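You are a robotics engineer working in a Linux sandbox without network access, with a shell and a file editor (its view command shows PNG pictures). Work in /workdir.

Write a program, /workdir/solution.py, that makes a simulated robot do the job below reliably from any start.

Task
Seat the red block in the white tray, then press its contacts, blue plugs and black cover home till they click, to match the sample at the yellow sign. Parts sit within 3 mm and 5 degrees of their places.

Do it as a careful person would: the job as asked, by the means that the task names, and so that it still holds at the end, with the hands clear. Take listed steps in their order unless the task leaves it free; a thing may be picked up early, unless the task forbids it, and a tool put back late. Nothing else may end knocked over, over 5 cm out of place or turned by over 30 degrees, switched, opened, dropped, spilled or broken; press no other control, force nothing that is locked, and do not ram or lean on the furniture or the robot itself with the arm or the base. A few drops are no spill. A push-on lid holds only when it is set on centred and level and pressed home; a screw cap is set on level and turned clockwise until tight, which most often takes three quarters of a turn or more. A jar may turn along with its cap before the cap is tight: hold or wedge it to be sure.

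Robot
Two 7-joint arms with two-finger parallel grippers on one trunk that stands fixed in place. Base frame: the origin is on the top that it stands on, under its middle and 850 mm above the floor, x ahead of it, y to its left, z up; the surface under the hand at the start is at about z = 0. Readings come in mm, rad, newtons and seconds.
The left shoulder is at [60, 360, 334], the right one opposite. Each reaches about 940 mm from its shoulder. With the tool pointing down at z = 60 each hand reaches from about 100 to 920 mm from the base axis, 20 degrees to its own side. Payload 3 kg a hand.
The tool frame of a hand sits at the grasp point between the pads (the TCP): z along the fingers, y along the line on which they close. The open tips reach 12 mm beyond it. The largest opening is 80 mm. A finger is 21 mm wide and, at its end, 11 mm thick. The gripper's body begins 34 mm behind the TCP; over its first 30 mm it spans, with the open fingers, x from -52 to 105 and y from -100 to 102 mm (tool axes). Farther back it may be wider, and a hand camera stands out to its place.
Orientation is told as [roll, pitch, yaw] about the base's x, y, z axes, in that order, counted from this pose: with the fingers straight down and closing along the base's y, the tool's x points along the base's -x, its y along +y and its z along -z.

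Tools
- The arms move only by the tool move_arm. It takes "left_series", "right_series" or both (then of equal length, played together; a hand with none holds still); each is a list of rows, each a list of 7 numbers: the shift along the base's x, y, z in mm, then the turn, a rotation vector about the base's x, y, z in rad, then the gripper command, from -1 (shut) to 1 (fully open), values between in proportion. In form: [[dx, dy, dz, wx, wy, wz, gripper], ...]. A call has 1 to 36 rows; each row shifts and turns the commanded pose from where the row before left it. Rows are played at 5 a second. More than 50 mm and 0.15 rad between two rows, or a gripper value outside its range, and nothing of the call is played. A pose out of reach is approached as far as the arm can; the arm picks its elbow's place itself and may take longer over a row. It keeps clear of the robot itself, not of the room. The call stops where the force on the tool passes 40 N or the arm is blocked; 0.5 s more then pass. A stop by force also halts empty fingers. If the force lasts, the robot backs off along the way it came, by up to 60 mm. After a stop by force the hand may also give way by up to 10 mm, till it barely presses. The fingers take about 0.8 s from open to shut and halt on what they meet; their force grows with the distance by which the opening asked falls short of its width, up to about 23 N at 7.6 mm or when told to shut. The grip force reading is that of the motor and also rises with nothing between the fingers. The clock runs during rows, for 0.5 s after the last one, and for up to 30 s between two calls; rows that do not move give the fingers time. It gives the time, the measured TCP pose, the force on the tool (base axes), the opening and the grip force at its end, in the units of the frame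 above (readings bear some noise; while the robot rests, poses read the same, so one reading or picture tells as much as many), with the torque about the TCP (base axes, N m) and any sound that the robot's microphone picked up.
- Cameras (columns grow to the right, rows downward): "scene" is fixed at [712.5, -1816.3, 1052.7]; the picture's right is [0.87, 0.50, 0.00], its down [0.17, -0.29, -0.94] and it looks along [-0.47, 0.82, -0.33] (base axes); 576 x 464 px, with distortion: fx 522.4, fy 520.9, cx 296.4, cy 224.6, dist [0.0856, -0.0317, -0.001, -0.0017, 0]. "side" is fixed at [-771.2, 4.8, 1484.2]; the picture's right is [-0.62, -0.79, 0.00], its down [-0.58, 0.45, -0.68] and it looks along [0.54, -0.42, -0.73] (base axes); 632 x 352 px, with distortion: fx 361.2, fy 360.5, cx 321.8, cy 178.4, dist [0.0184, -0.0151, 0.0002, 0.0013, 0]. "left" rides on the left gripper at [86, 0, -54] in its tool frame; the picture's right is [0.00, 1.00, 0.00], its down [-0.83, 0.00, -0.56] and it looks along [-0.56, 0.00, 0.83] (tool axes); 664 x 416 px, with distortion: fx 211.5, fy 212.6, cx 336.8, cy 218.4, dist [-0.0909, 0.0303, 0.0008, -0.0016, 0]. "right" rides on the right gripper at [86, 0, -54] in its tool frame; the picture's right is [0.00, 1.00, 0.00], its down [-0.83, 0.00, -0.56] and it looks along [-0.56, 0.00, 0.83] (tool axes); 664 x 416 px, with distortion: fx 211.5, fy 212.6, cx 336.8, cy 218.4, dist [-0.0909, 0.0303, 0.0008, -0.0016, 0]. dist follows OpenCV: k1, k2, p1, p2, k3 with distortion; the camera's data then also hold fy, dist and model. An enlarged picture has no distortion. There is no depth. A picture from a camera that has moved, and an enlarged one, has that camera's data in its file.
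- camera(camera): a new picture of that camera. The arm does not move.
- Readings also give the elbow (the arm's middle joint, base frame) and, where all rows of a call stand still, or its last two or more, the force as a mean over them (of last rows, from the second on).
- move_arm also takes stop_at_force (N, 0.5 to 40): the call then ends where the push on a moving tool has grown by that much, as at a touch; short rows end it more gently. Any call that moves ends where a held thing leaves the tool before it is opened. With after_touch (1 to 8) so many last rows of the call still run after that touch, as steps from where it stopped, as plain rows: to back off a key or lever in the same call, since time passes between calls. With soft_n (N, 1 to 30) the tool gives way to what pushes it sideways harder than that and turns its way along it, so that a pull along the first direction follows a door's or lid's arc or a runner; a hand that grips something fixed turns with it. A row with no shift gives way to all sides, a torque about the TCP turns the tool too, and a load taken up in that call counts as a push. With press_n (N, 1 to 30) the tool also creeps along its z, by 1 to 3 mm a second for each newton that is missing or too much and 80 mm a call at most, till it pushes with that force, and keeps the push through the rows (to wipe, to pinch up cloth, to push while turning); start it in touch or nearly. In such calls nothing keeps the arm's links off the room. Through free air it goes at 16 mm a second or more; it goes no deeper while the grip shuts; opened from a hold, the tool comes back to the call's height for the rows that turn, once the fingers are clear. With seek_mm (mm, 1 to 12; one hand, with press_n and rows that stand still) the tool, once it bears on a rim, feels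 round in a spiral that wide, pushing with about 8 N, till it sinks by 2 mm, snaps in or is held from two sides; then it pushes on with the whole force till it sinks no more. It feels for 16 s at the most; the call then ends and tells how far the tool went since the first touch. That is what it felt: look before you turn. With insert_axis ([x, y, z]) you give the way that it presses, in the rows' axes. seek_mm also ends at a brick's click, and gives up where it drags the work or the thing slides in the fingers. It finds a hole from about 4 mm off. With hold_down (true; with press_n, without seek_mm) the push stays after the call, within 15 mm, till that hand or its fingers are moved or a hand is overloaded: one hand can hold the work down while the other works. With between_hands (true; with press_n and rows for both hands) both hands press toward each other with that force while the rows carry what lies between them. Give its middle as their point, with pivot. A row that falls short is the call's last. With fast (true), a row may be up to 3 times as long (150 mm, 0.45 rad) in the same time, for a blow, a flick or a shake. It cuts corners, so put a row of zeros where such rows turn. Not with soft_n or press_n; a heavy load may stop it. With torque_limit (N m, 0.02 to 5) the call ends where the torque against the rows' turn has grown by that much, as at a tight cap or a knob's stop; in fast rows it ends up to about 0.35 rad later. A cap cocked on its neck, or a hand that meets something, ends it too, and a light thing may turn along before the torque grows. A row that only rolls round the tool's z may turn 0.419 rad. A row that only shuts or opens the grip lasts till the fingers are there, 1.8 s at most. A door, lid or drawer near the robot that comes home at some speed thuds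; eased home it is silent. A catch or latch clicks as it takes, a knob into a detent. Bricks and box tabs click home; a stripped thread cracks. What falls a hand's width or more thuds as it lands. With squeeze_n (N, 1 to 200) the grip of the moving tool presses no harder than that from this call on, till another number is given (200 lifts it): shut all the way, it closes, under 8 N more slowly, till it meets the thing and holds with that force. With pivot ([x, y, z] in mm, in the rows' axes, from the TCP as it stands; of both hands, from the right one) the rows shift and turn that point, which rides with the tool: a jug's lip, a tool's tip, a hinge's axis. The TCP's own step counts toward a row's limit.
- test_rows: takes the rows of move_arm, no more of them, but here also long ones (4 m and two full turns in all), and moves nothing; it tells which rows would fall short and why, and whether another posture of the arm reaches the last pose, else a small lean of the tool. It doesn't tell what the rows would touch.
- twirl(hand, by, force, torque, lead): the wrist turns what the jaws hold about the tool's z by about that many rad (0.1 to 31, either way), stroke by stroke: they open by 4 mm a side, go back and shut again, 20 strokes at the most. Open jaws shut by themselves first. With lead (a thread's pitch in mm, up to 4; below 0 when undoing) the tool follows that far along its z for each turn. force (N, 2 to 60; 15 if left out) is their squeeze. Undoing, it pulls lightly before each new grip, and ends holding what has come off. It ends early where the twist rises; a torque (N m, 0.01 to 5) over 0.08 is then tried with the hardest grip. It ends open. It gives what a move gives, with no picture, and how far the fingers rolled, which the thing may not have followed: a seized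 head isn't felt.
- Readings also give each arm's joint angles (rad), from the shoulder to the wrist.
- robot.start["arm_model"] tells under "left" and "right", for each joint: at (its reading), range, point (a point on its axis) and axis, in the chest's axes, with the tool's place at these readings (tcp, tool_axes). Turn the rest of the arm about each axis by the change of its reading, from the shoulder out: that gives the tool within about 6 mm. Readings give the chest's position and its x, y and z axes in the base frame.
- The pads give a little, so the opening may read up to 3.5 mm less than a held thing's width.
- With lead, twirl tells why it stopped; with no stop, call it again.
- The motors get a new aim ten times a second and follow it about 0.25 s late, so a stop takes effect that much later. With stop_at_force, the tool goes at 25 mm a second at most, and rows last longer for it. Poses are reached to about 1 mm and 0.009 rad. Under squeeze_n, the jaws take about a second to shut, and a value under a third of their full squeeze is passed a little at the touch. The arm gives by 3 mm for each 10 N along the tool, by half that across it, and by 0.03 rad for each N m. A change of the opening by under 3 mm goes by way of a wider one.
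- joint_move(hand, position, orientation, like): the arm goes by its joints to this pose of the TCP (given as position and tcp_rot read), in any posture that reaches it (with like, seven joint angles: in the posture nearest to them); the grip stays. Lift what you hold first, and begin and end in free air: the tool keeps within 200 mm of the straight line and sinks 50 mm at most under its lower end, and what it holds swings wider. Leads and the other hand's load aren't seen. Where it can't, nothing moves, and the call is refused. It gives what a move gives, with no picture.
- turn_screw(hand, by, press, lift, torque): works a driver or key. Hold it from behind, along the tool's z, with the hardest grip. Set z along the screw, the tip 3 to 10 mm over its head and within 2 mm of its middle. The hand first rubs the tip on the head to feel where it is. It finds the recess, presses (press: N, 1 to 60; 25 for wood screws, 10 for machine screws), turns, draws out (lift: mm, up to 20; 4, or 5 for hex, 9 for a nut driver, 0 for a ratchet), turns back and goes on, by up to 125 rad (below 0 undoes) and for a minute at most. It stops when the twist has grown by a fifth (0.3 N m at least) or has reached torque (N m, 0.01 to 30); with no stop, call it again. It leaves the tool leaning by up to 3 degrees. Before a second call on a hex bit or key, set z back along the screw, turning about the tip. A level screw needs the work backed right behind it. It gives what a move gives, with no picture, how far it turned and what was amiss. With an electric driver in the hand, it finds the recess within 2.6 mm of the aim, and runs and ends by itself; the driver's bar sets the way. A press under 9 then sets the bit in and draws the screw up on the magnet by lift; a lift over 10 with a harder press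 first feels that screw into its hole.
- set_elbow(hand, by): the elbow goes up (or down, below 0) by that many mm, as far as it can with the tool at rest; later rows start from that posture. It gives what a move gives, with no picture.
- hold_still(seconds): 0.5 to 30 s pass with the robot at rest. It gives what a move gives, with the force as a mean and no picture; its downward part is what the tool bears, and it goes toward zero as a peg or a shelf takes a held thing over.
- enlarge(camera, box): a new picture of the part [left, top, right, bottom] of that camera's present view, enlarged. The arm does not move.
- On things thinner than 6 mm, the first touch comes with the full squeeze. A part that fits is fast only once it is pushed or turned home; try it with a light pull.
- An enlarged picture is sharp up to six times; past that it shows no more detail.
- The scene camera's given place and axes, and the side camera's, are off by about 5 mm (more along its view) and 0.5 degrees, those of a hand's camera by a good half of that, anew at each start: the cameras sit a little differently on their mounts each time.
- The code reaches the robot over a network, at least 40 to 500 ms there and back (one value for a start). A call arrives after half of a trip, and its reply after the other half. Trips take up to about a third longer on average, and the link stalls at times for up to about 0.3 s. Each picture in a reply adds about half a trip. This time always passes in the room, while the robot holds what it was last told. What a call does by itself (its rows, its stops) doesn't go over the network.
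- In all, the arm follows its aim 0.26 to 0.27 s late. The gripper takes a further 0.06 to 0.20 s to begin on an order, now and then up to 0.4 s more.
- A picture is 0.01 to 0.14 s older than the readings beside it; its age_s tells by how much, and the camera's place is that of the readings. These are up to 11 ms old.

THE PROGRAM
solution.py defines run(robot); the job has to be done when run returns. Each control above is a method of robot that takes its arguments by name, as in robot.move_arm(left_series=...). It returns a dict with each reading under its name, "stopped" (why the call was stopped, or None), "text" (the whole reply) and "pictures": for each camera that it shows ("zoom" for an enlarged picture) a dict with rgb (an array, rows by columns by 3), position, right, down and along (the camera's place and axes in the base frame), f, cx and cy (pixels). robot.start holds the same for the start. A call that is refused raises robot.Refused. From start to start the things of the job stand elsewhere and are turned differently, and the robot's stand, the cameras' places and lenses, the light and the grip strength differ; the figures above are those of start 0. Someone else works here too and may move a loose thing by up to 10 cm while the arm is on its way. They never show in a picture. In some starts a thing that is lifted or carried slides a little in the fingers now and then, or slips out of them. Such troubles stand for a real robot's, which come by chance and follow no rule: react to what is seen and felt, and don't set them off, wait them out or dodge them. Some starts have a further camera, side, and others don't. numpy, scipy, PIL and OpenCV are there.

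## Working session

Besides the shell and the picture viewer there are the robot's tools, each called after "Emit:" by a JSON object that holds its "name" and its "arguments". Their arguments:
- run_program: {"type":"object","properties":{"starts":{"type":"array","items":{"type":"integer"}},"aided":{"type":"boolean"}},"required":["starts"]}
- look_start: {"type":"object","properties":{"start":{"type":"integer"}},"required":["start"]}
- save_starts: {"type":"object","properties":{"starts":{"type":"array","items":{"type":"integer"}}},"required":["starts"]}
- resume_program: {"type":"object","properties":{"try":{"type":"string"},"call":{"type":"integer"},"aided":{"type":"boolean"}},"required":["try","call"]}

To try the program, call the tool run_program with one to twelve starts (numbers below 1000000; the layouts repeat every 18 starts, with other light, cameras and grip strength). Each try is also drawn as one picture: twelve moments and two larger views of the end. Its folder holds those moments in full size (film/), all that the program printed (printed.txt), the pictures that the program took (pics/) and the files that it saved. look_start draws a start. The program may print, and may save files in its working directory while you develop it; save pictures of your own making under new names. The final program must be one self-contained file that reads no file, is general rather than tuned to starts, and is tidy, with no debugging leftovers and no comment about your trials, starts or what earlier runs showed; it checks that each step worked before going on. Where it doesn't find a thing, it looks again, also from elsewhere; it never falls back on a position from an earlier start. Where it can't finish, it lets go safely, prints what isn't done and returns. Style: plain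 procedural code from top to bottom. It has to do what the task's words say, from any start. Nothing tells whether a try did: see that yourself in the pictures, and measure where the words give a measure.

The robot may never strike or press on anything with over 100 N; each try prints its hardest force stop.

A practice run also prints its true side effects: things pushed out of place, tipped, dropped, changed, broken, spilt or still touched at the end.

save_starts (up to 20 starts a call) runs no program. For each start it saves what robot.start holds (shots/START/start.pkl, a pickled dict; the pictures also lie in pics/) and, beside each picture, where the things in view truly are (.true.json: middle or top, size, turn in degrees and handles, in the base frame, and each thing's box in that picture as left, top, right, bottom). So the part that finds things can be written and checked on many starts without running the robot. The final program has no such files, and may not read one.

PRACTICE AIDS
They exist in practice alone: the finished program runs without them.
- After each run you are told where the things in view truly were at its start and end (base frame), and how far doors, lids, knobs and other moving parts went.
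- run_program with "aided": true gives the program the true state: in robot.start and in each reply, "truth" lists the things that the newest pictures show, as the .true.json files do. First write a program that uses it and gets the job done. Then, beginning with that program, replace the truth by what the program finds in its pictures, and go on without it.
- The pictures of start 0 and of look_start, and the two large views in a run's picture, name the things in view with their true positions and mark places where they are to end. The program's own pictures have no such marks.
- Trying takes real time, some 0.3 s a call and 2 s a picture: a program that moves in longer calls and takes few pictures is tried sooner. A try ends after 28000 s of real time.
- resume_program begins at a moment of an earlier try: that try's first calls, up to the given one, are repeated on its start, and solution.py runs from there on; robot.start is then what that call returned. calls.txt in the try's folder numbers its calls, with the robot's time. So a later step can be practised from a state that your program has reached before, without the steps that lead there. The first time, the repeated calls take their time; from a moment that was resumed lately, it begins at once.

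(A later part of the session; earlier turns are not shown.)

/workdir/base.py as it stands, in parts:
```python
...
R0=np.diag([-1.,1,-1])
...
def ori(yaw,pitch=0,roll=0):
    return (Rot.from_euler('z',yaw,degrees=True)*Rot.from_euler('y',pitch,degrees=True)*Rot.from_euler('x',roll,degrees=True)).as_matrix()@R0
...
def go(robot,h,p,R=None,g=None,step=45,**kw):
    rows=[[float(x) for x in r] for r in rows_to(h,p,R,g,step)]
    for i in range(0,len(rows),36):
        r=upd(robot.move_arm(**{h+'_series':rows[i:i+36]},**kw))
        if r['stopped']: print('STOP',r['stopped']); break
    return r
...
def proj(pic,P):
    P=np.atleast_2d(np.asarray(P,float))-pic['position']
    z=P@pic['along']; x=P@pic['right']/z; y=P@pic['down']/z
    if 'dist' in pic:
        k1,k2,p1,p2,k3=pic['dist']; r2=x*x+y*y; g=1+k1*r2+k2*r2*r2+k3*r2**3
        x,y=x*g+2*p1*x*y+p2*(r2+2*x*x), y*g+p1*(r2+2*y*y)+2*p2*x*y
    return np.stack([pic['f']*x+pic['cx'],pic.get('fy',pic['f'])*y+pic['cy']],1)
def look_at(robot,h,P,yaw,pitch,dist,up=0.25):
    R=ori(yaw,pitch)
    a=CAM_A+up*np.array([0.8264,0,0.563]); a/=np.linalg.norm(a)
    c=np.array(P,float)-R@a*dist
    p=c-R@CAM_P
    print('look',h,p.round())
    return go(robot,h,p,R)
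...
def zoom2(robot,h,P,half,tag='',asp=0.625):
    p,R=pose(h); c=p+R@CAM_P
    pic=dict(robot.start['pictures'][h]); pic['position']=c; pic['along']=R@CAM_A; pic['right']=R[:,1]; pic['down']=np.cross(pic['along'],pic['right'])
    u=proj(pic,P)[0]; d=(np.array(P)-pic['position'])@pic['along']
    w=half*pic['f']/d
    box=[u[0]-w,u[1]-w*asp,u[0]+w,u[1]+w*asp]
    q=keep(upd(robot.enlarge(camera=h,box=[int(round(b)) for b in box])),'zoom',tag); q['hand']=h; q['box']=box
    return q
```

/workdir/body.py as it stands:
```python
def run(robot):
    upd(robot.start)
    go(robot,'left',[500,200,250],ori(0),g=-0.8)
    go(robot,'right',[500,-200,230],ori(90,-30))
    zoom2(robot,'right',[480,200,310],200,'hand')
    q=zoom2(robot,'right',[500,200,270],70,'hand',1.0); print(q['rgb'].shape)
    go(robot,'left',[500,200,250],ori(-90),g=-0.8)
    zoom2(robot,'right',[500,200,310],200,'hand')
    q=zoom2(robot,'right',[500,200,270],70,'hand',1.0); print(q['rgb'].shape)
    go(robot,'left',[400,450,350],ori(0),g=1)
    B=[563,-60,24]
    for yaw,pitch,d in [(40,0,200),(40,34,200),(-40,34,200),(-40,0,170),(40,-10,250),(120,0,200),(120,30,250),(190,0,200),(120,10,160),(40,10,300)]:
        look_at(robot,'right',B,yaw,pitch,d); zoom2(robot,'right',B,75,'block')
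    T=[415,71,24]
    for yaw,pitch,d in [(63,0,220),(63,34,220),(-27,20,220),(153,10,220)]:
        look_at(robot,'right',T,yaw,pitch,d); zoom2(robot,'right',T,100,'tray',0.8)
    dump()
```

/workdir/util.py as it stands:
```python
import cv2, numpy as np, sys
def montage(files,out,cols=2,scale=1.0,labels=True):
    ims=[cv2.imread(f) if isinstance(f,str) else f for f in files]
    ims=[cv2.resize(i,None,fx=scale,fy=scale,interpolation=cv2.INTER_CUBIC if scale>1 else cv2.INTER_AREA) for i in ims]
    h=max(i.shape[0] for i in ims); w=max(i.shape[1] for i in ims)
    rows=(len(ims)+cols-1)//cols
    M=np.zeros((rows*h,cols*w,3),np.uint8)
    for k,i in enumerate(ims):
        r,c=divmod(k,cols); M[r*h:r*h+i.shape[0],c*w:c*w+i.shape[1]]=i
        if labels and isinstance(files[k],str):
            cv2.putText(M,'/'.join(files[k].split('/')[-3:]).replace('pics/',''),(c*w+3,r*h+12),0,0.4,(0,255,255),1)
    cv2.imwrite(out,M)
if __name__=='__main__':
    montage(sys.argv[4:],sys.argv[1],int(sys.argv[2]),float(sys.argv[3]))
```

View /tmp/m.png

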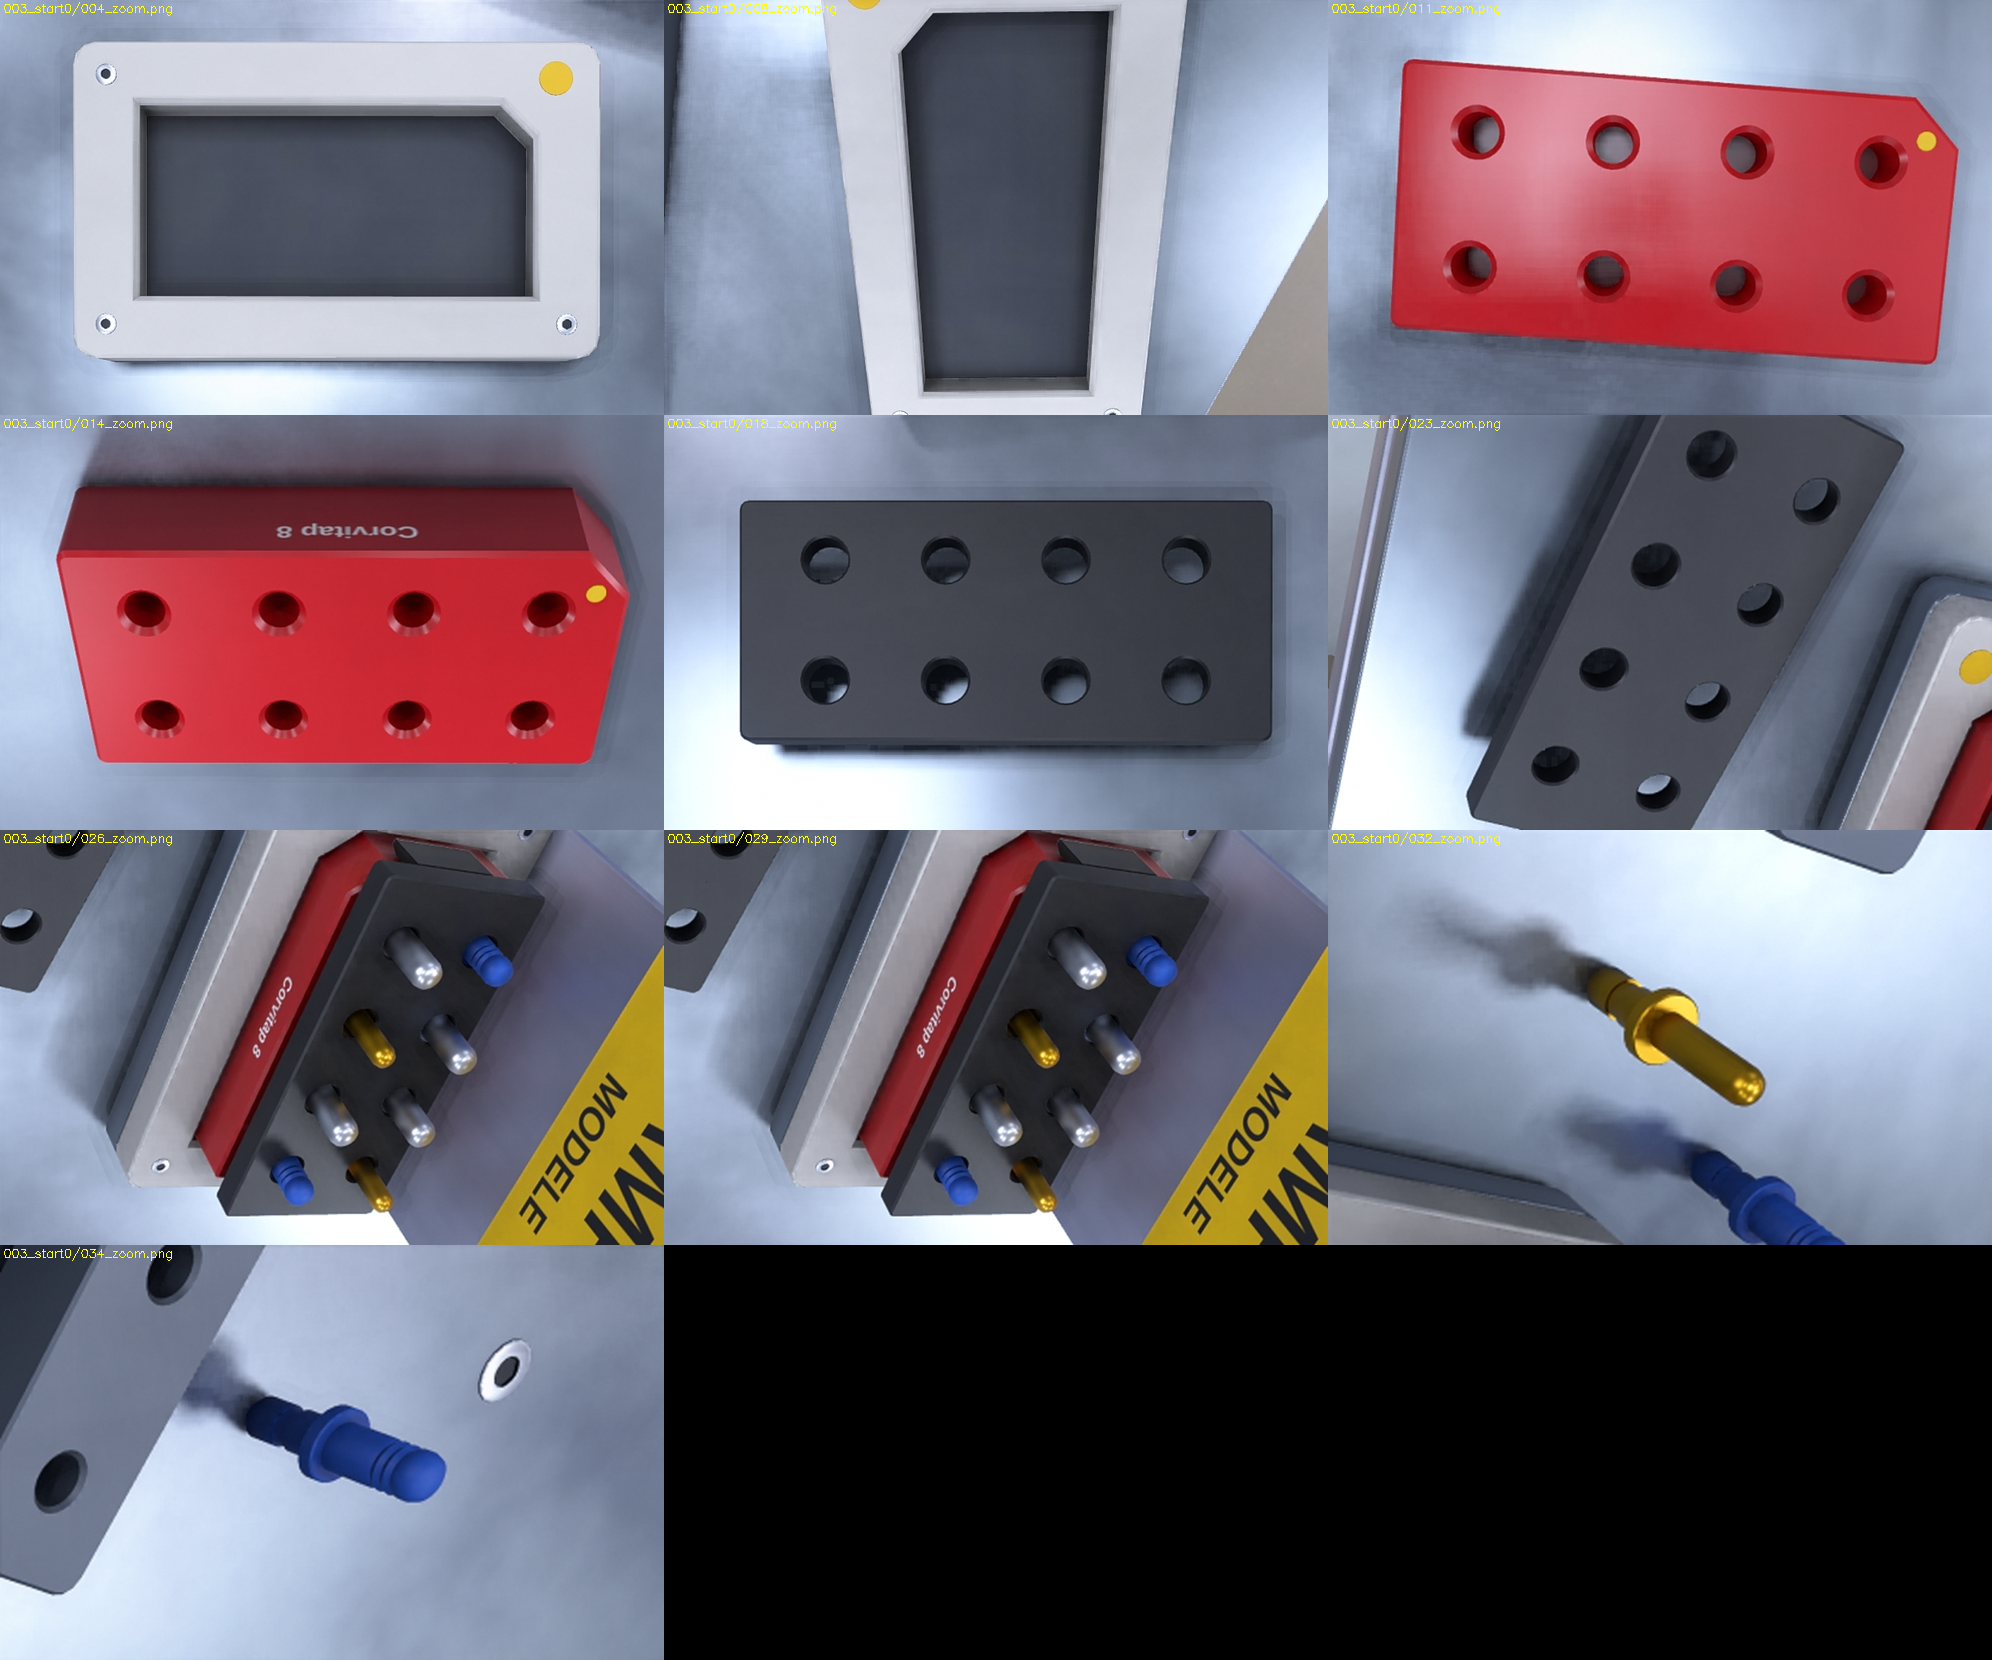

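```bash
cd /workdir; python3 - <<'E'
s=open('base.py').read()
s=s.replace("""    box=[u[0]-w,u[1]-w*asp,u[0]+w,u[1]+w*asp]
""","""    box=np.clip([u[0]-w,u[1]-w*asp,u[0]+w,u[1]+w*asp],0,[664,416,664,416])
""")
open('base.py','w').write(s)
s=open('body.py').read()
s=s.replace("go(robot,'right',[500,-200,230],ori(90,-30))","look_at(robot,'right',[500,200,290],90,-42,400)")
open('body.py','w').write(s)
E
cat base.py body.py > solution.py
```

```text
(no output)
```

Emit:
{"name": "run_program", "arguments": {"starts": [0]}}

```text
start 0: the program ran to its end; ended at 46 s after 36 calls; force stops 0; side effects: none; picture: runs/005_start0/film.png
truly, at the start (base frame, mm): white tray middle [415.0, 71.0, 12.0], turned -27.0 degrees; red block middle [563.0, -60.0, 12.0], turned -141.0 degrees; silver contact middle [505.0, -178.0, 21.0], turned 174.0 degrees; gold contact middle [323.0, -94.0, 21.0], turned 111.0 degrees; silver contact middle [414.0, -81.0, 25.0], turned 135.0 degrees; silver contact middle [478.0, -161.0, 21.0], turned 143.0 degrees; silver contact middle [401.0, -129.0, 21.0], turned 100.0 degrees; black cover middle [306.0, 226.0, 10.0], turned -55.0 degrees; hopper lid middle [539.0, -470.0, 140.0], turned to -0.0 degrees (shut 0.0, open 112.0); backlight button middle [653.0, -455.0, 34.0], slid to -0.0 (shut 0.0, open 4.0); straight pin middle [451.0, -572.0, 110.0], turned 21.0 degrees; straight pin middle [439.0, -568.0, 110.0], turned 63.0 degrees; straight pin middle [430.0, -572.0, 110.0], turned 72.0 degrees; straight pin middle [423.0, -571.0, 110.0], turned 73.0 degrees; straight pin middle [434.0, -581.0, 110.0], turned -177.0 degrees; straight pin middle [434.0, -584.0, 110.0], turned -180.0 degrees
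truly, at the end (base frame, mm): white tray middle [415.0, 71.0, 12.0], turned -27.0 degrees; red block middle [563.0, -60.0, 12.0], turned -141.0 degrees; silver contact middle [505.0, -178.0, 21.0], turned 174.0 degrees; gold contact middle [323.0, -94.0, 21.0], turned 111.0 degrees; silver contact middle [414.0, -81.0, 25.0], turned 135.0 degrees; blue plug middle [254.0, 2.0, 19.0], turned -114.0 degrees; blue plug middle [207.0, 88.0, 19.0], turned 80.0 degrees; silver contact middle [478.0, -161.0, 21.0], turned 143.0 degrees; silver contact middle [401.0, -129.0, 21.0], turned 100.0 degrees; gold contact middle [254.0, 98.0, 21.0], turned -19.0 degrees; black cover middle [306.0, 226.0, 10.0], turned -55.0 degrees; contact rack middle [357.0, -25.0, 10.0], turned 135.0 degrees
truly, parts that move: hopper lid turns from 0 (shut) to 112 (open) degrees: -0 at the start, -0 to -0 on the way, -0 at the end; backlight button slides from 0 (shut) to 4 (open) mm: -0 at the start, -0 to -0 on the way, -0 at the end
look right [500. -54. 494.]
(415, 664, 3)
(415, 664, 3)
look right [576. -49. 158.]
look right [631.  -3. 125.]
look right [ 631. -117.  125.]
look right [584. -77. 130.]
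look right [539. -80. 202.]
look right [555. -45. 158.]
look right [518.  18. 181.]
look right [546. -63. 158.]
look right [540. -19. 113.]
look right [580. -46. 251.]
look right [420.  80. 176.]
look right [457. 154. 145.]
look right [470.  43. 164.]
look right [383.  87. 172.]
```

```bash
cd /workdir; ls runs/005_start0; rm /tmp/m.png; python3 util.py /tmp/m.png 2 1.2 $(ls runs/005_start0/pics/*zoom.png | head -4)
```

```text
calls.txt
film
film.png
log.pkl
pics
printed.txt
solution.py
```

View /tmp/m.png

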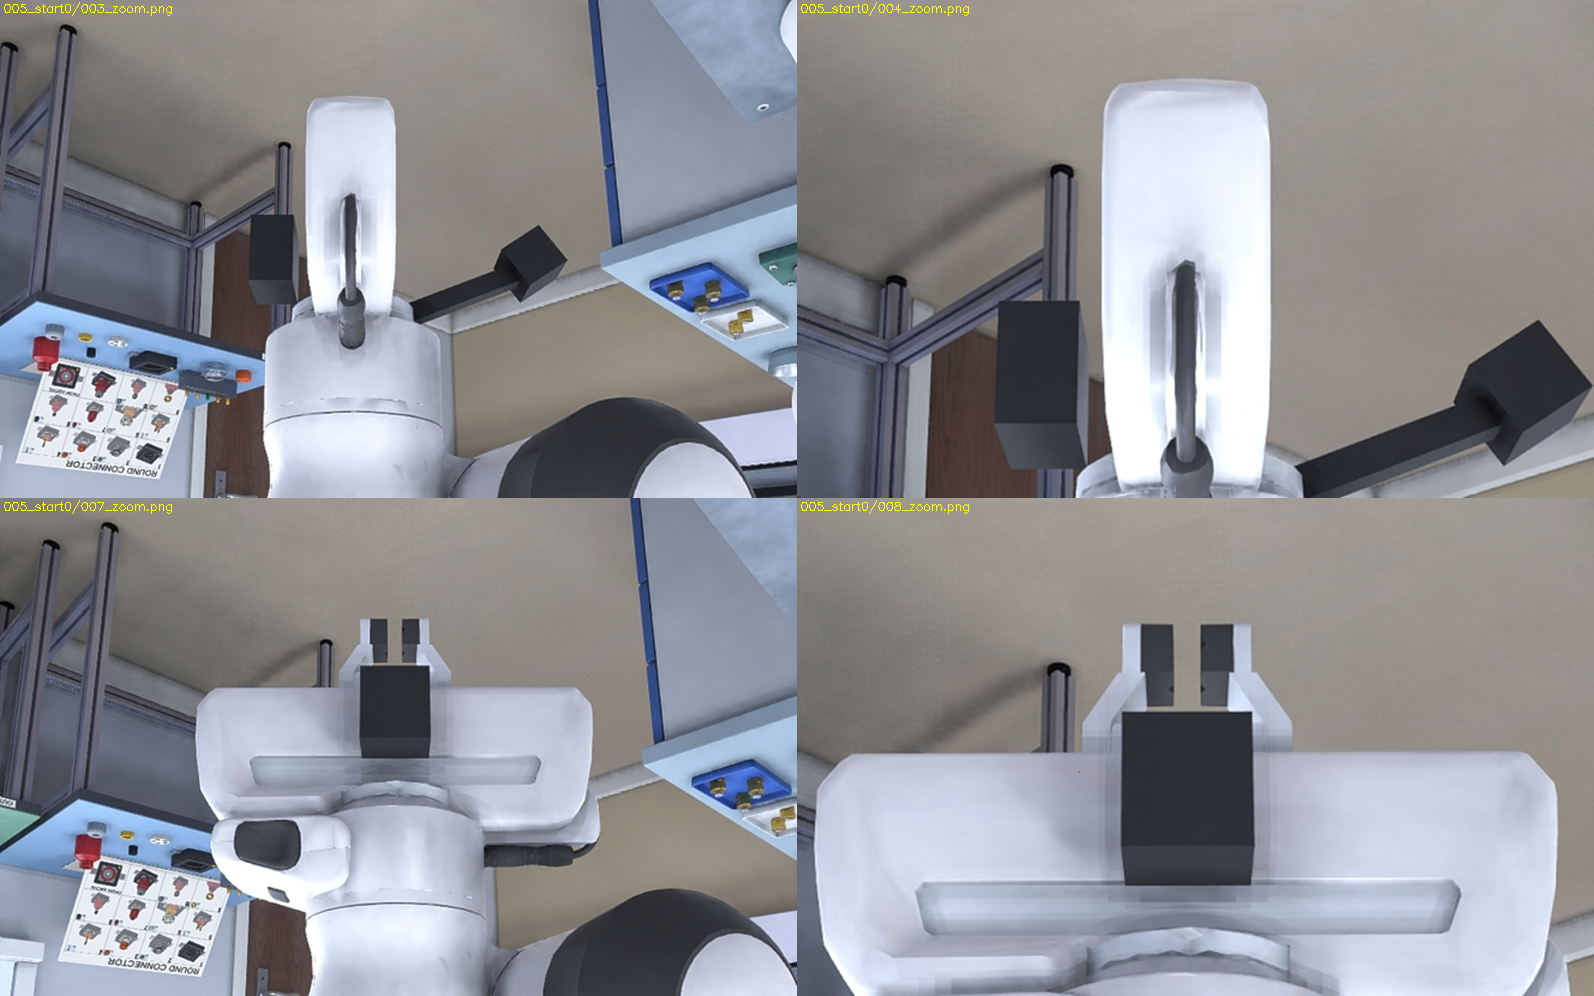

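```bash
cd /workdir; cat > an1.py <<'E'
import pickle,numpy as np,cv2
from base import *
from util import montage
L=pickle.load(open('runs/005_start0/log.pkl','rb'))
np.set_printoptions(precision=3,suppress=True)
def ortho(p,c,yaw,z,hx,hy,res):
    xs=np.arange(-hx,hx+1e-6,res); ys=np.arange(hy,-hy-1e-6,-res)
    X,Y=np.meshgrid(xs,ys); a=np.radians(yaw)
    P=np.stack([c[0]+X*np.cos(a)-Y*np.sin(a),c[1]+X*np.sin(a)+Y*np.cos(a),0*X+z],-1)
    u=proj(p,P.reshape(-1,3)).reshape(*X.shape,2).astype(np.float32)
    return cv2.remap(p['rgb'],u[...,0],u[...,1],cv2.INTER_LINEAR)
if __name__=='__main__':
  ims=[]
  for p in L:
    s=p['S']; R=Rot.from_euler('xyz',s['right_tcp_rot']).as_matrix()@R0
    Rc=np.stack([p['right'],p['down'],p['along']],1)
    print(p['tag'],R.T@(p['position']-s['right_position']),R.T@p['along'],R.T@p['right'],p['f'],p['cx'],p['cy'],p['box'].round(), s['right_tcp_rot'])
    if p['tag']=='block': ims.append(ortho(p,[563,-60],-141,24,62,35,0.25)[...,::-1].copy())
  for i in ims:
    for x in(-37.5,-12.5,12.5,37.5):
        for y in(-12.5,12.5): cv2.drawMarker(i,(int((x+62)*4),int((35-y)*4)),(0,255,0),0,6)
  montage(ims,'/tmp/m.png',3,1)
E
python3 an1.py
```

```text
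Traceback (most recent call last):
  File "/workdir/an1.py", line 15, in <module>
    s=p['S']; R=Rot.from_euler('xyz',s['right_tcp_rot']).as_matrix()@R0
                                     ~^^^^^^^^^^^^^^^^^
KeyError: 'right_tcp_rot'
```

View /tmp/m.png

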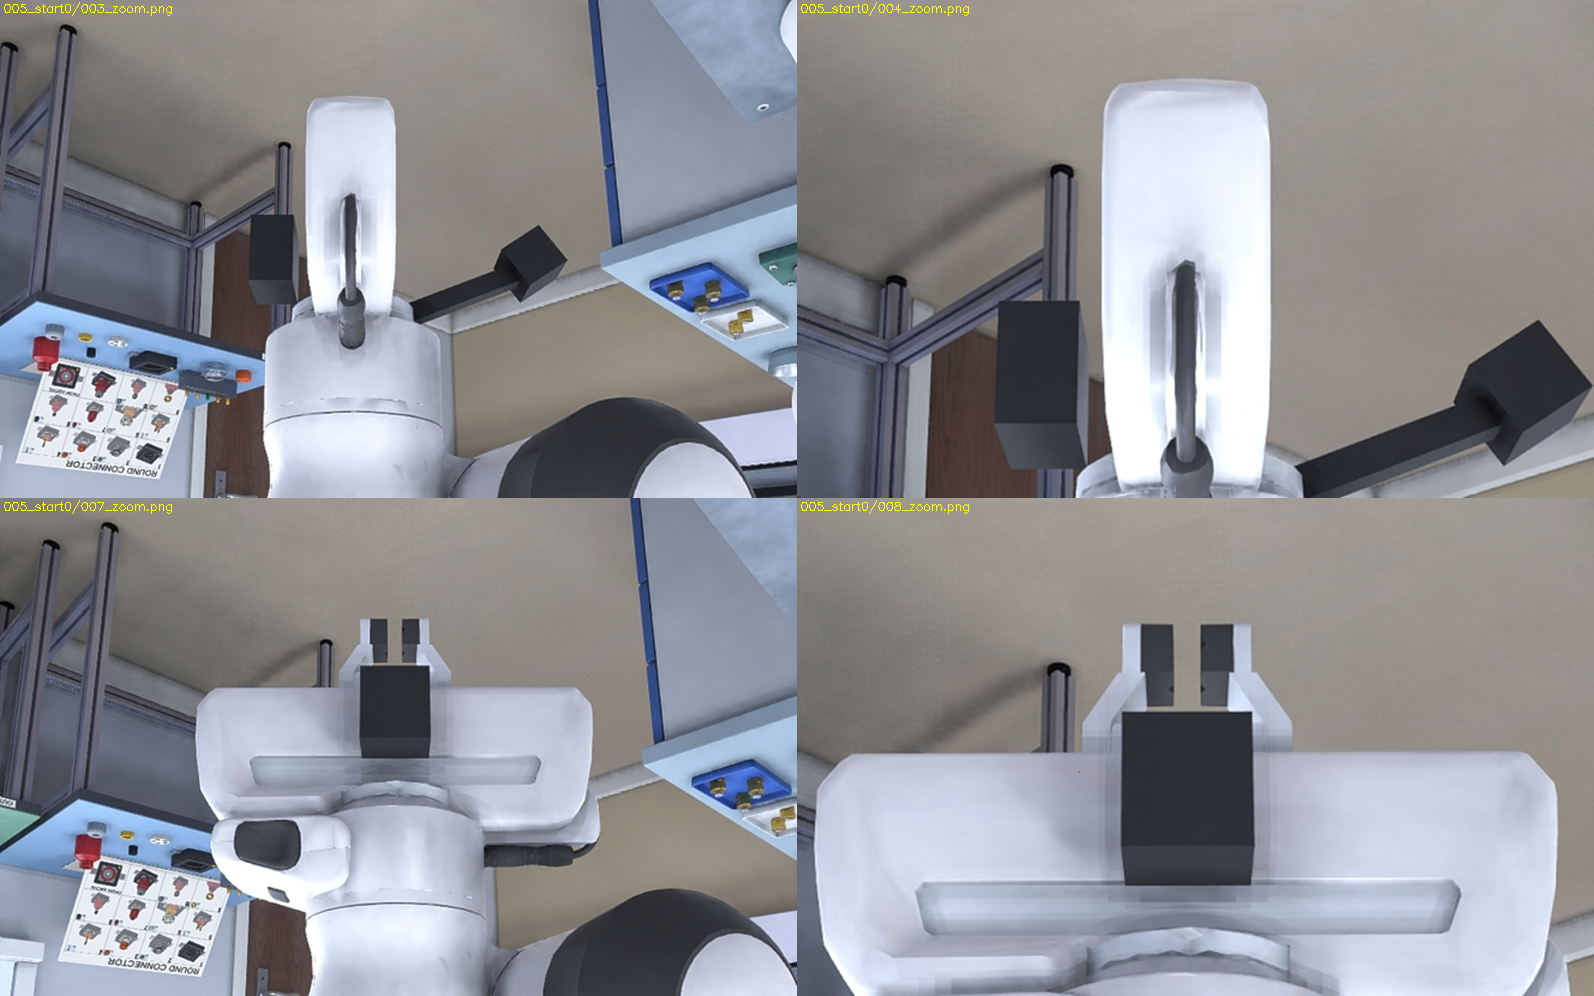

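```bash
cd /workdir; rm -f /tmp/m.png; python3 - <<'E'
s=open('an1.py').read()
a=s.index("    s=p['S']"); b=s.index("    if p['tag']=='block'")
s=s[:a]+"    print(p['tag'],p['position'],p['along'],p['f'],p['cx'],p['cy'],p['box'].round(),p['S'])\n"+s[b:]
open('an1.py','w').write(s)
E
python3 an1.py; python3 - <<'E'
import pickle,numpy as np
from base import *
np.set_printoptions(precision=4,suppress=True)
for i in range(18):
    s=pickle.load(open(f'shots/{i}/start.pkl','rb'))
    o=[]
    for h in('left','right'):
        p=s['pictures'][h]; R=Rot.from_euler('xyz',s[h+'_tcp_rot']).as_matrix()@R0
        o+=[(R.T@(p['position']-s[h+'_position'])).round(1),R.T@p['along'],p['rgb'].shape[:2],p['f']]
    print(i,*o,p['dist'][:2])
E
```

```text
hand [ 498.7 -154.1  478.1] [ 0.001  0.971 -0.241] 609.1 298.7 339.5 [237. 106. 457. 244.] {'stopped': None, '2.88 times; it has an f, cx and cy of its own': ''}
hand [ 498.7 -154.   478.1] [ 0.001  0.971 -0.241] 1141.1 335.8 551.7 [298. 118. 374. 193.] {'stopped': None, '5.40 times; it has an f, cx and cy of its own': ''}
hand [ 498.6 -154.2  478. ] [ 0.002  0.971 -0.241] 609.5 333.1 339.0 [226. 106. 446. 244.] {'stopped': None, '2.88 times; it has an f, cx and cy of its own': ''}
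hand [ 498.6 -154.3  478. ] [ 0.002  0.971 -0.241] 1141.1 332.9 551.7 [299. 118. 374. 193.] {'stopped': None, '5.40 times; it has an f, cx and cy of its own': ''}
block [ 512.1 -104.2  210.6] [ 0.435  0.363 -0.824] 815.1 325.9 427.9 [255. 111. 421. 215.] {'stopped': None, '3.85 times; it has an f, cx and cy of its own': ''}
block [597.7 -31.8 217. ] [ 0.004  0.003 -1.   ] 827.0 330.0 412.6 [255. 116. 419. 219.] {'stopped': None, '3.91 times; it has an f, cx and cy of its own': ''}
block [600.2 -92.1 217.6] [ 0.002 -0.002 -1.   ] 825.2 330.0 424.3 [255. 113. 419. 216.] {'stopped': None, '3.90 times; it has an f, cx and cy of its own': ''}
block [516.5 -21.8 183.4] [ 0.436 -0.361 -0.825] 705.6 331.7 386.0 [241. 107. 432. 227.] {'stopped': None, '3.34 times; it has an f, cx and cy of its own': ''}
block [ 467.7 -142.   240. ] [ 0.532  0.448 -0.719] 1041.7 330.1 470.5 [272. 125. 402. 207.] {'stopped': None, '4.93 times; it has an f, cx and cy of its own': ''}
block [ 599.  -121.2  211.9] [-0.278  0.488 -0.827] 834.6 325.8 420.6 [257. 115. 419. 217.] {'stopped': None, '3.95 times; it has an f, cx and cy of its own': ''}
block [540.1 -25.3 270. ] [-0.035  0.07  -0.997] 1043.2 337.6 476.0 [270. 124. 401. 206.] {'stopped': None, '4.93 times; it has an f, cx and cy of its own': ''}
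block [633.5 -47.5 212. ] [-0.549 -0.095 -0.831] 838.8 325.9 411.4 [257. 118. 419. 219.] {'stopped': None, '3.97 times; it has an f, cx and cy of its own': ''}
block [576.1 -85.9 180.2] [-0.207  0.356 -0.911] 648.4 341.5 377.1 [230. 101. 437. 230.] {'stopped': None, '3.07 times; it has an f, cx and cy of its own': ''}
block [522.5 -95.5 320.3] [ 0.318  0.267 -0.91 ] 1259.1 332.9 535.8 [282. 130. 391. 198.] {'stopped': None, '5.95 times; it has an f, cx and cy of its own': ''}
tray [381.2   3.4 230.4] [ 0.253  0.5   -0.828] 532.6 330.2 349.5 [238.  86. 436. 244.] {'stopped': None, '2.52 times; it has an f, cx and cy of its own': ''}
tray [439.2 117.4 235.8] [ 0.003  0.003 -1.   ] 525.8 333.1 347.7 [236.  85. 436. 245.] {'stopped': None, '2.49 times; it has an f, cx and cy of its own': ''}
tray [414.5  69.8 244.9] [ 0.218 -0.111 -0.97 ] 532.6 327.5 349.5 [239.  86. 437. 244.] {'stopped': None, '2.52 times; it has an f, cx and cy of its own': ''}
tray [464.9 123.5 241.2] [-0.238 -0.249 -0.939] 578.2 323.4 226.0 [247. 138. 432. 286.] {'stopped': None, '2.73 times; it has an f, cx and cy of its own': ''}
0 [ 85.6  -0.1 -55.3] [-0.563  -0.0001  0.8264] (416, 664) 211.5 [ 86.   -0.4 -53.4] [-0.5632  0.      0.8264] (416, 664) 211.5 [-0.0909  0.0303]
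1 [ 86.5  -0.9 -55.3] [-0.5632  0.0007  0.8264] (416, 664) 211.5 [ 86.8  -0.1 -54. ] [-0.5631  0.0006  0.8264] (416, 664) 211.5 [-0.0909  0.0303]
2 [ 85.5   0.3 -55.4] [-0.5625 -0.0005  0.8268] (416, 664) 211.5 [ 85.7  -0.2 -54.1] [-0.5624 -0.0006  0.8268] (416, 664) 211.5 [-0.0909  0.0303]
3 [ 86.2  -0.4 -54.9] [-0.561   0.0005  0.8278] (416, 664) 211.5 [ 86.5  -0.1 -53.9] [-0.5616  0.0006  0.8274] (416, 664) 211.5 [-0.0909  0.0303]
4 [ 86.1   0.5 -54.5] [-0.5623 -0.0002  0.8269] (416, 664) 211.5 [ 85.8  -0.1 -53.8] [-0.5621 -0.0001  0.8271] (416, 664) 211.5 [-0.0909  0.0303]
5 [ 86.9  -0.2 -55.1] [-0.5641  0.001   0.8257] (416, 664) 211.5 [ 86.9   0.6 -53.7] [-0.5639  0.0006  0.8258] (416, 664) 211.5 [-0.0909  0.0303]
6 [ 85.5   0.2 -54.6] [-0.5629  0.      0.8265] (416, 664) 211.5 [ 86.1  -0.2 -53.9] [-0.5629  0.0003  0.8265] (416, 664) 211.5 [-0.0909  0.0303]
7 [ 86.1  -0.6 -55.2] [-0.5629 -0.0004  0.8264] (416, 664) 211.5 [ 86.7  -0.5 -53.9] [-0.5629 -0.0002  0.8266] (416, 664) 211.5 [-0.0909  0.0303]
8 [ 86.2   0.6 -54.9] [-0.5625 -0.0003  0.8268] (416, 664) 211.5 [ 86.1   0.  -53.7] [-0.5623 -0.0009  0.827 ] (416, 664) 211.5 [-0.0909  0.0303]
9 [ 86.5  -0.2 -54.9] [-0.5612  0.0005  0.8277] (416, 664) 211.5 [ 86.6   0.4 -54.2] [-0.5615  0.0005  0.8274] (416, 664) 211.5 [-0.0909  0.0303]
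10 [ 86.6   0.2 -54.9] [-0.5622 -0.0009  0.827 ] (416, 664) 211.5 [ 86.4   0.4 -54.2] [-0.5624 -0.0006  0.8268] (416, 664) 211.5 [-0.0909  0.0303]
11 [ 86.7   0.3 -55. ] [-0.5625  0.0004  0.8269] (416, 664) 211.5 [ 86.1   0.6 -54. ] [-0.5625  0.0005  0.8268] (416, 664) 211.5 [-0.0909  0.0303]
12 [ 86.1   0.7 -55.3] [-0.5622 -0.0014  0.827 ] (416, 664) 211.5 [ 85.7   0.4 -53.6] [-0.5616 -0.0012  0.8274] (416, 664) 211.5 [-0.0909  0.0303]
13 [ 86.4  -0.6 -54.9] [-0.5631  0.0001  0.8264] (416, 664) 211.5 [ 86.8  -0.2 -53.9] [-0.5629  0.0002  0.8265] (416, 664) 211.5 [-0.0909  0.0303]
14 [ 86.8  -0.3 -55.4] [-0.5625 -0.0006  0.8268] (416, 664) 211.5 [ 86.6   0.2 -53.8] [-0.5622 -0.0007  0.8269] (416, 664) 211.5 [-0.0909  0.0303]
15 [ 85.7   0.  -54.5] [-0.5627  0.      0.8266] (416, 664) 211.5 [ 85.8  -0.4 -53.9] [-0.5629  0.0002  0.8265] (416, 664) 211.5 [-0.0909  0.0303]
16 [ 86.9  -0.5 -55. ] [-0.5625 -0.0004  0.8269] (416, 664) 211.5 [ 86.3   0.2 -54.2] [-0.5623 -0.0006  0.8269] (416, 664) 211.5 [-0.0909  0.0303]
17 [ 86.8   0.5 -55.1] [-0.5632  0.0002  0.8263] (416, 664) 211.5 [ 86.4   0.2 -54. ] [-0.5631 -0.0001  0.8264] (416, 664) 211.5 [-0.0909  0.0303]
```

View /tmp/m.png

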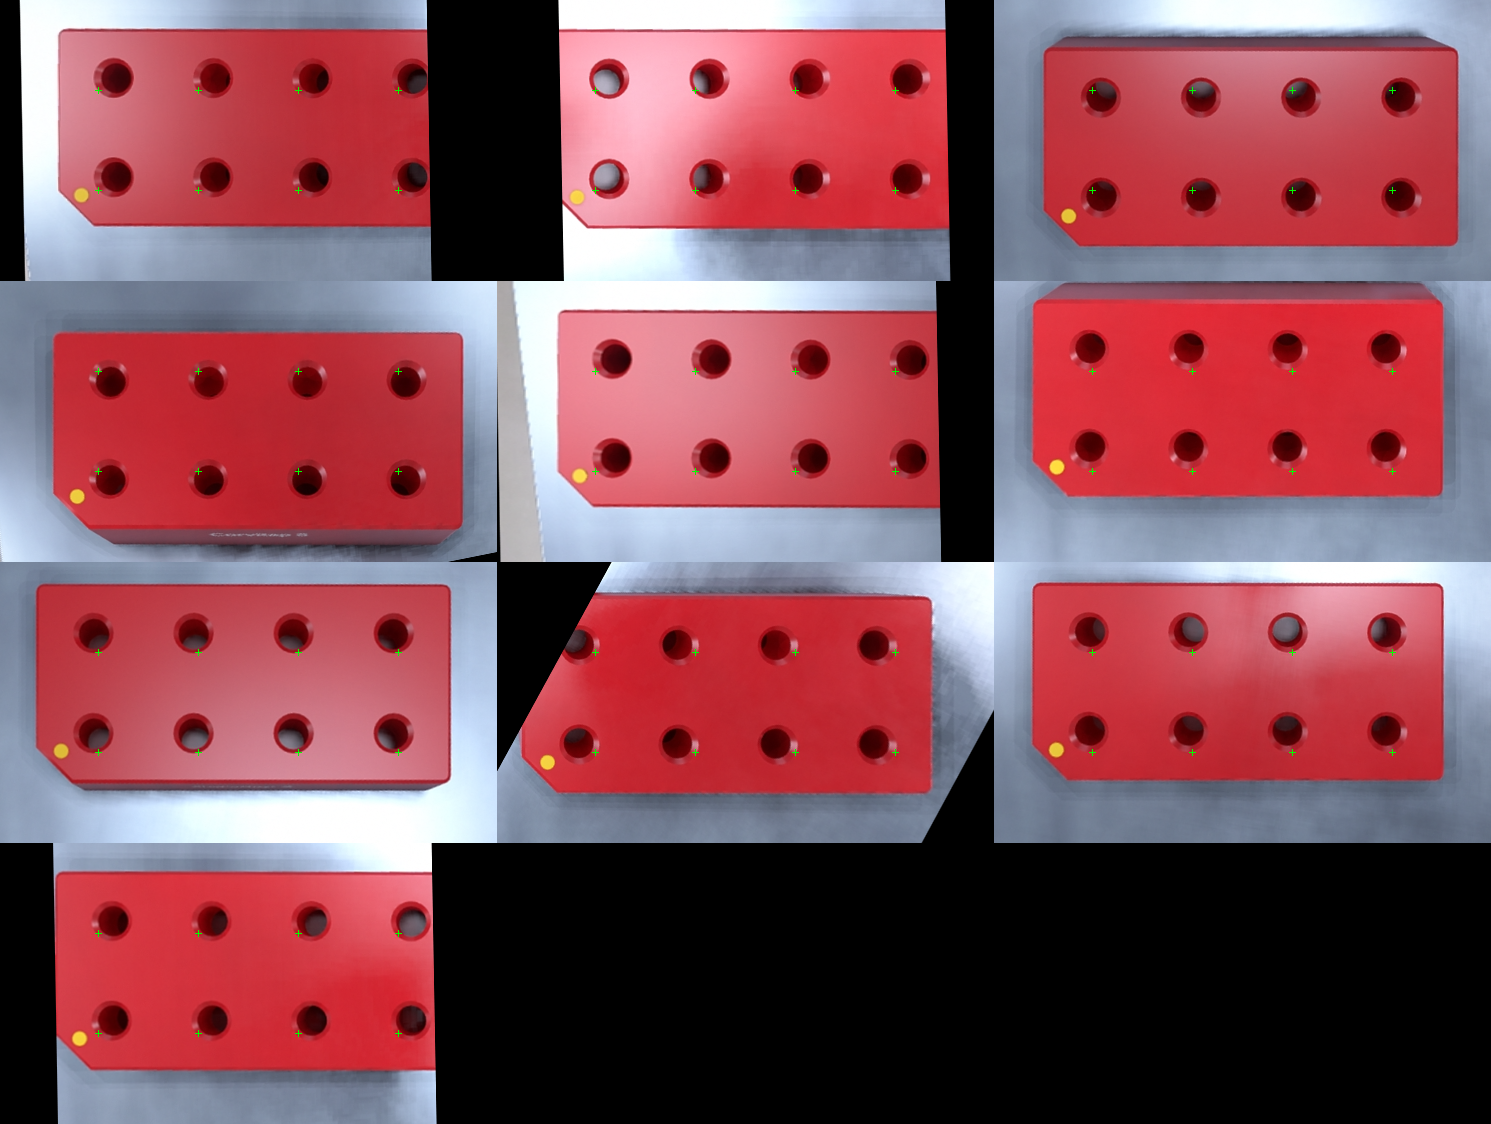

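```bash
cd /workdir; cat > an2.py <<'E'
from an1 import *
from scipy.optimize import least_squares
obs=[]
for p in L:
    if p['tag'] not in('block','tray'): continue
    im=p['rgb'].astype(float)
    y=im[...,1]-im[...,2]
    m=(y>50)&(im[...,0]>150)
    n,lab,st,c=cv2.connectedComponentsWithStats(m.astype(np.uint8))
    k=1+np.argmax(st[1:,4]); mm=cv2.dilate((lab==k).astype(np.uint8),np.ones((7,7)))>0
    ring=(cv2.dilate(mm.astype(np.uint8),np.ones((3,3)))>0)&~mm
    w=np.clip((y-np.median(y[ring]))/(np.median(y[lab==k])-np.median(y[ring])),0,1)*mm
    w=np.clip((w-0.25)*2,0,1)
    V,U=np.mgrid[:y.shape[0],:y.shape[1]]
    obs.append((p,np.array([(w*U).sum(),(w*V).sum()])/w.sum(),p['tag']=='tray'))
def fix(p,x):
    Rc=np.stack([p['right'],p['down'],p['along']],1); q=dict(p)
    q['position']=p['position']+Rc@x[:3]; Rn=Rc@Rot.from_rotvec(x[3:6]/1000).as_matrix()
    q['right'],q['down'],q['along']=Rn.T; return q
def res(x):
    o=[]
    for p,u,t in obs:
        P=x[9:12] if t else x[6:9]; q=fix(p,x)
        o+=list((proj(q,P)[0]-u)*((P-q['position'])@q['along'])/q['f'])
    return np.array(o)
r=least_squares(res,np.r_[np.zeros(6),590,-20,24,340,70,24])
print(r.x); print(r.fun.reshape(-1,2)); print('sd',np.sqrt(np.diag(np.linalg.inv(r.jac.T@r.jac)))*r.fun.std())
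ims=[ortho(fix(p,r.x),[563,-60],-141,24,62,35,0.125)[...,::-1].copy() for p in L if p['tag']=='block']
ims=[ims[3],ims[8]]
for i in ims:
    for x in(-37.5,-12.5,12.5,37.5):
        for y in(-12.5,12.5): cv2.drawMarker(i,(int((x+62)*8),int((35-y)*8)),(0,255,0),0,6)
ims+=[ortho(fix(p,r.x),[415,71],-27,24,80,50,1/6)[...,::-1].copy() for p in L if p['tag']=='tray'][:2]
montage(ims,'/tmp/m.png',2,1)
for c,a,P in(([563,-60],-141,r.x[6:8]),([415,71],-27,r.x[9:11])): print(Rot.from_euler('z',-a,degrees=True).apply([*(P-c),0]))
E
python3 an2.py
```

```text
[  1.387   3.897   0.626   1.93    0.358   3.758 588.824 -19.185  23.942
 349.149  68.421  23.625]
[[ 0.087 -0.091]
 [-0.197  0.095]
 [ 0.037 -0.022]
 [ 0.133 -0.136]
 [ 0.047 -0.014]
 [ 0.026  0.15 ]
 [-0.069 -0.198]
 [-0.081  0.126]
 [ 0.06  -0.173]
 [-0.063 -0.011]
 [-0.008  0.084]
 [ 0.187  0.071]
 [-0.184  0.146]
 [ 0.026 -0.027]]
sd [0.188 0.207 0.551 0.783 0.98  2.649 0.137 0.137 0.129 0.18  0.209 0.233]
[-45.755 -15.468   0.   ]
[-57.503 -32.194   0.   ]
```

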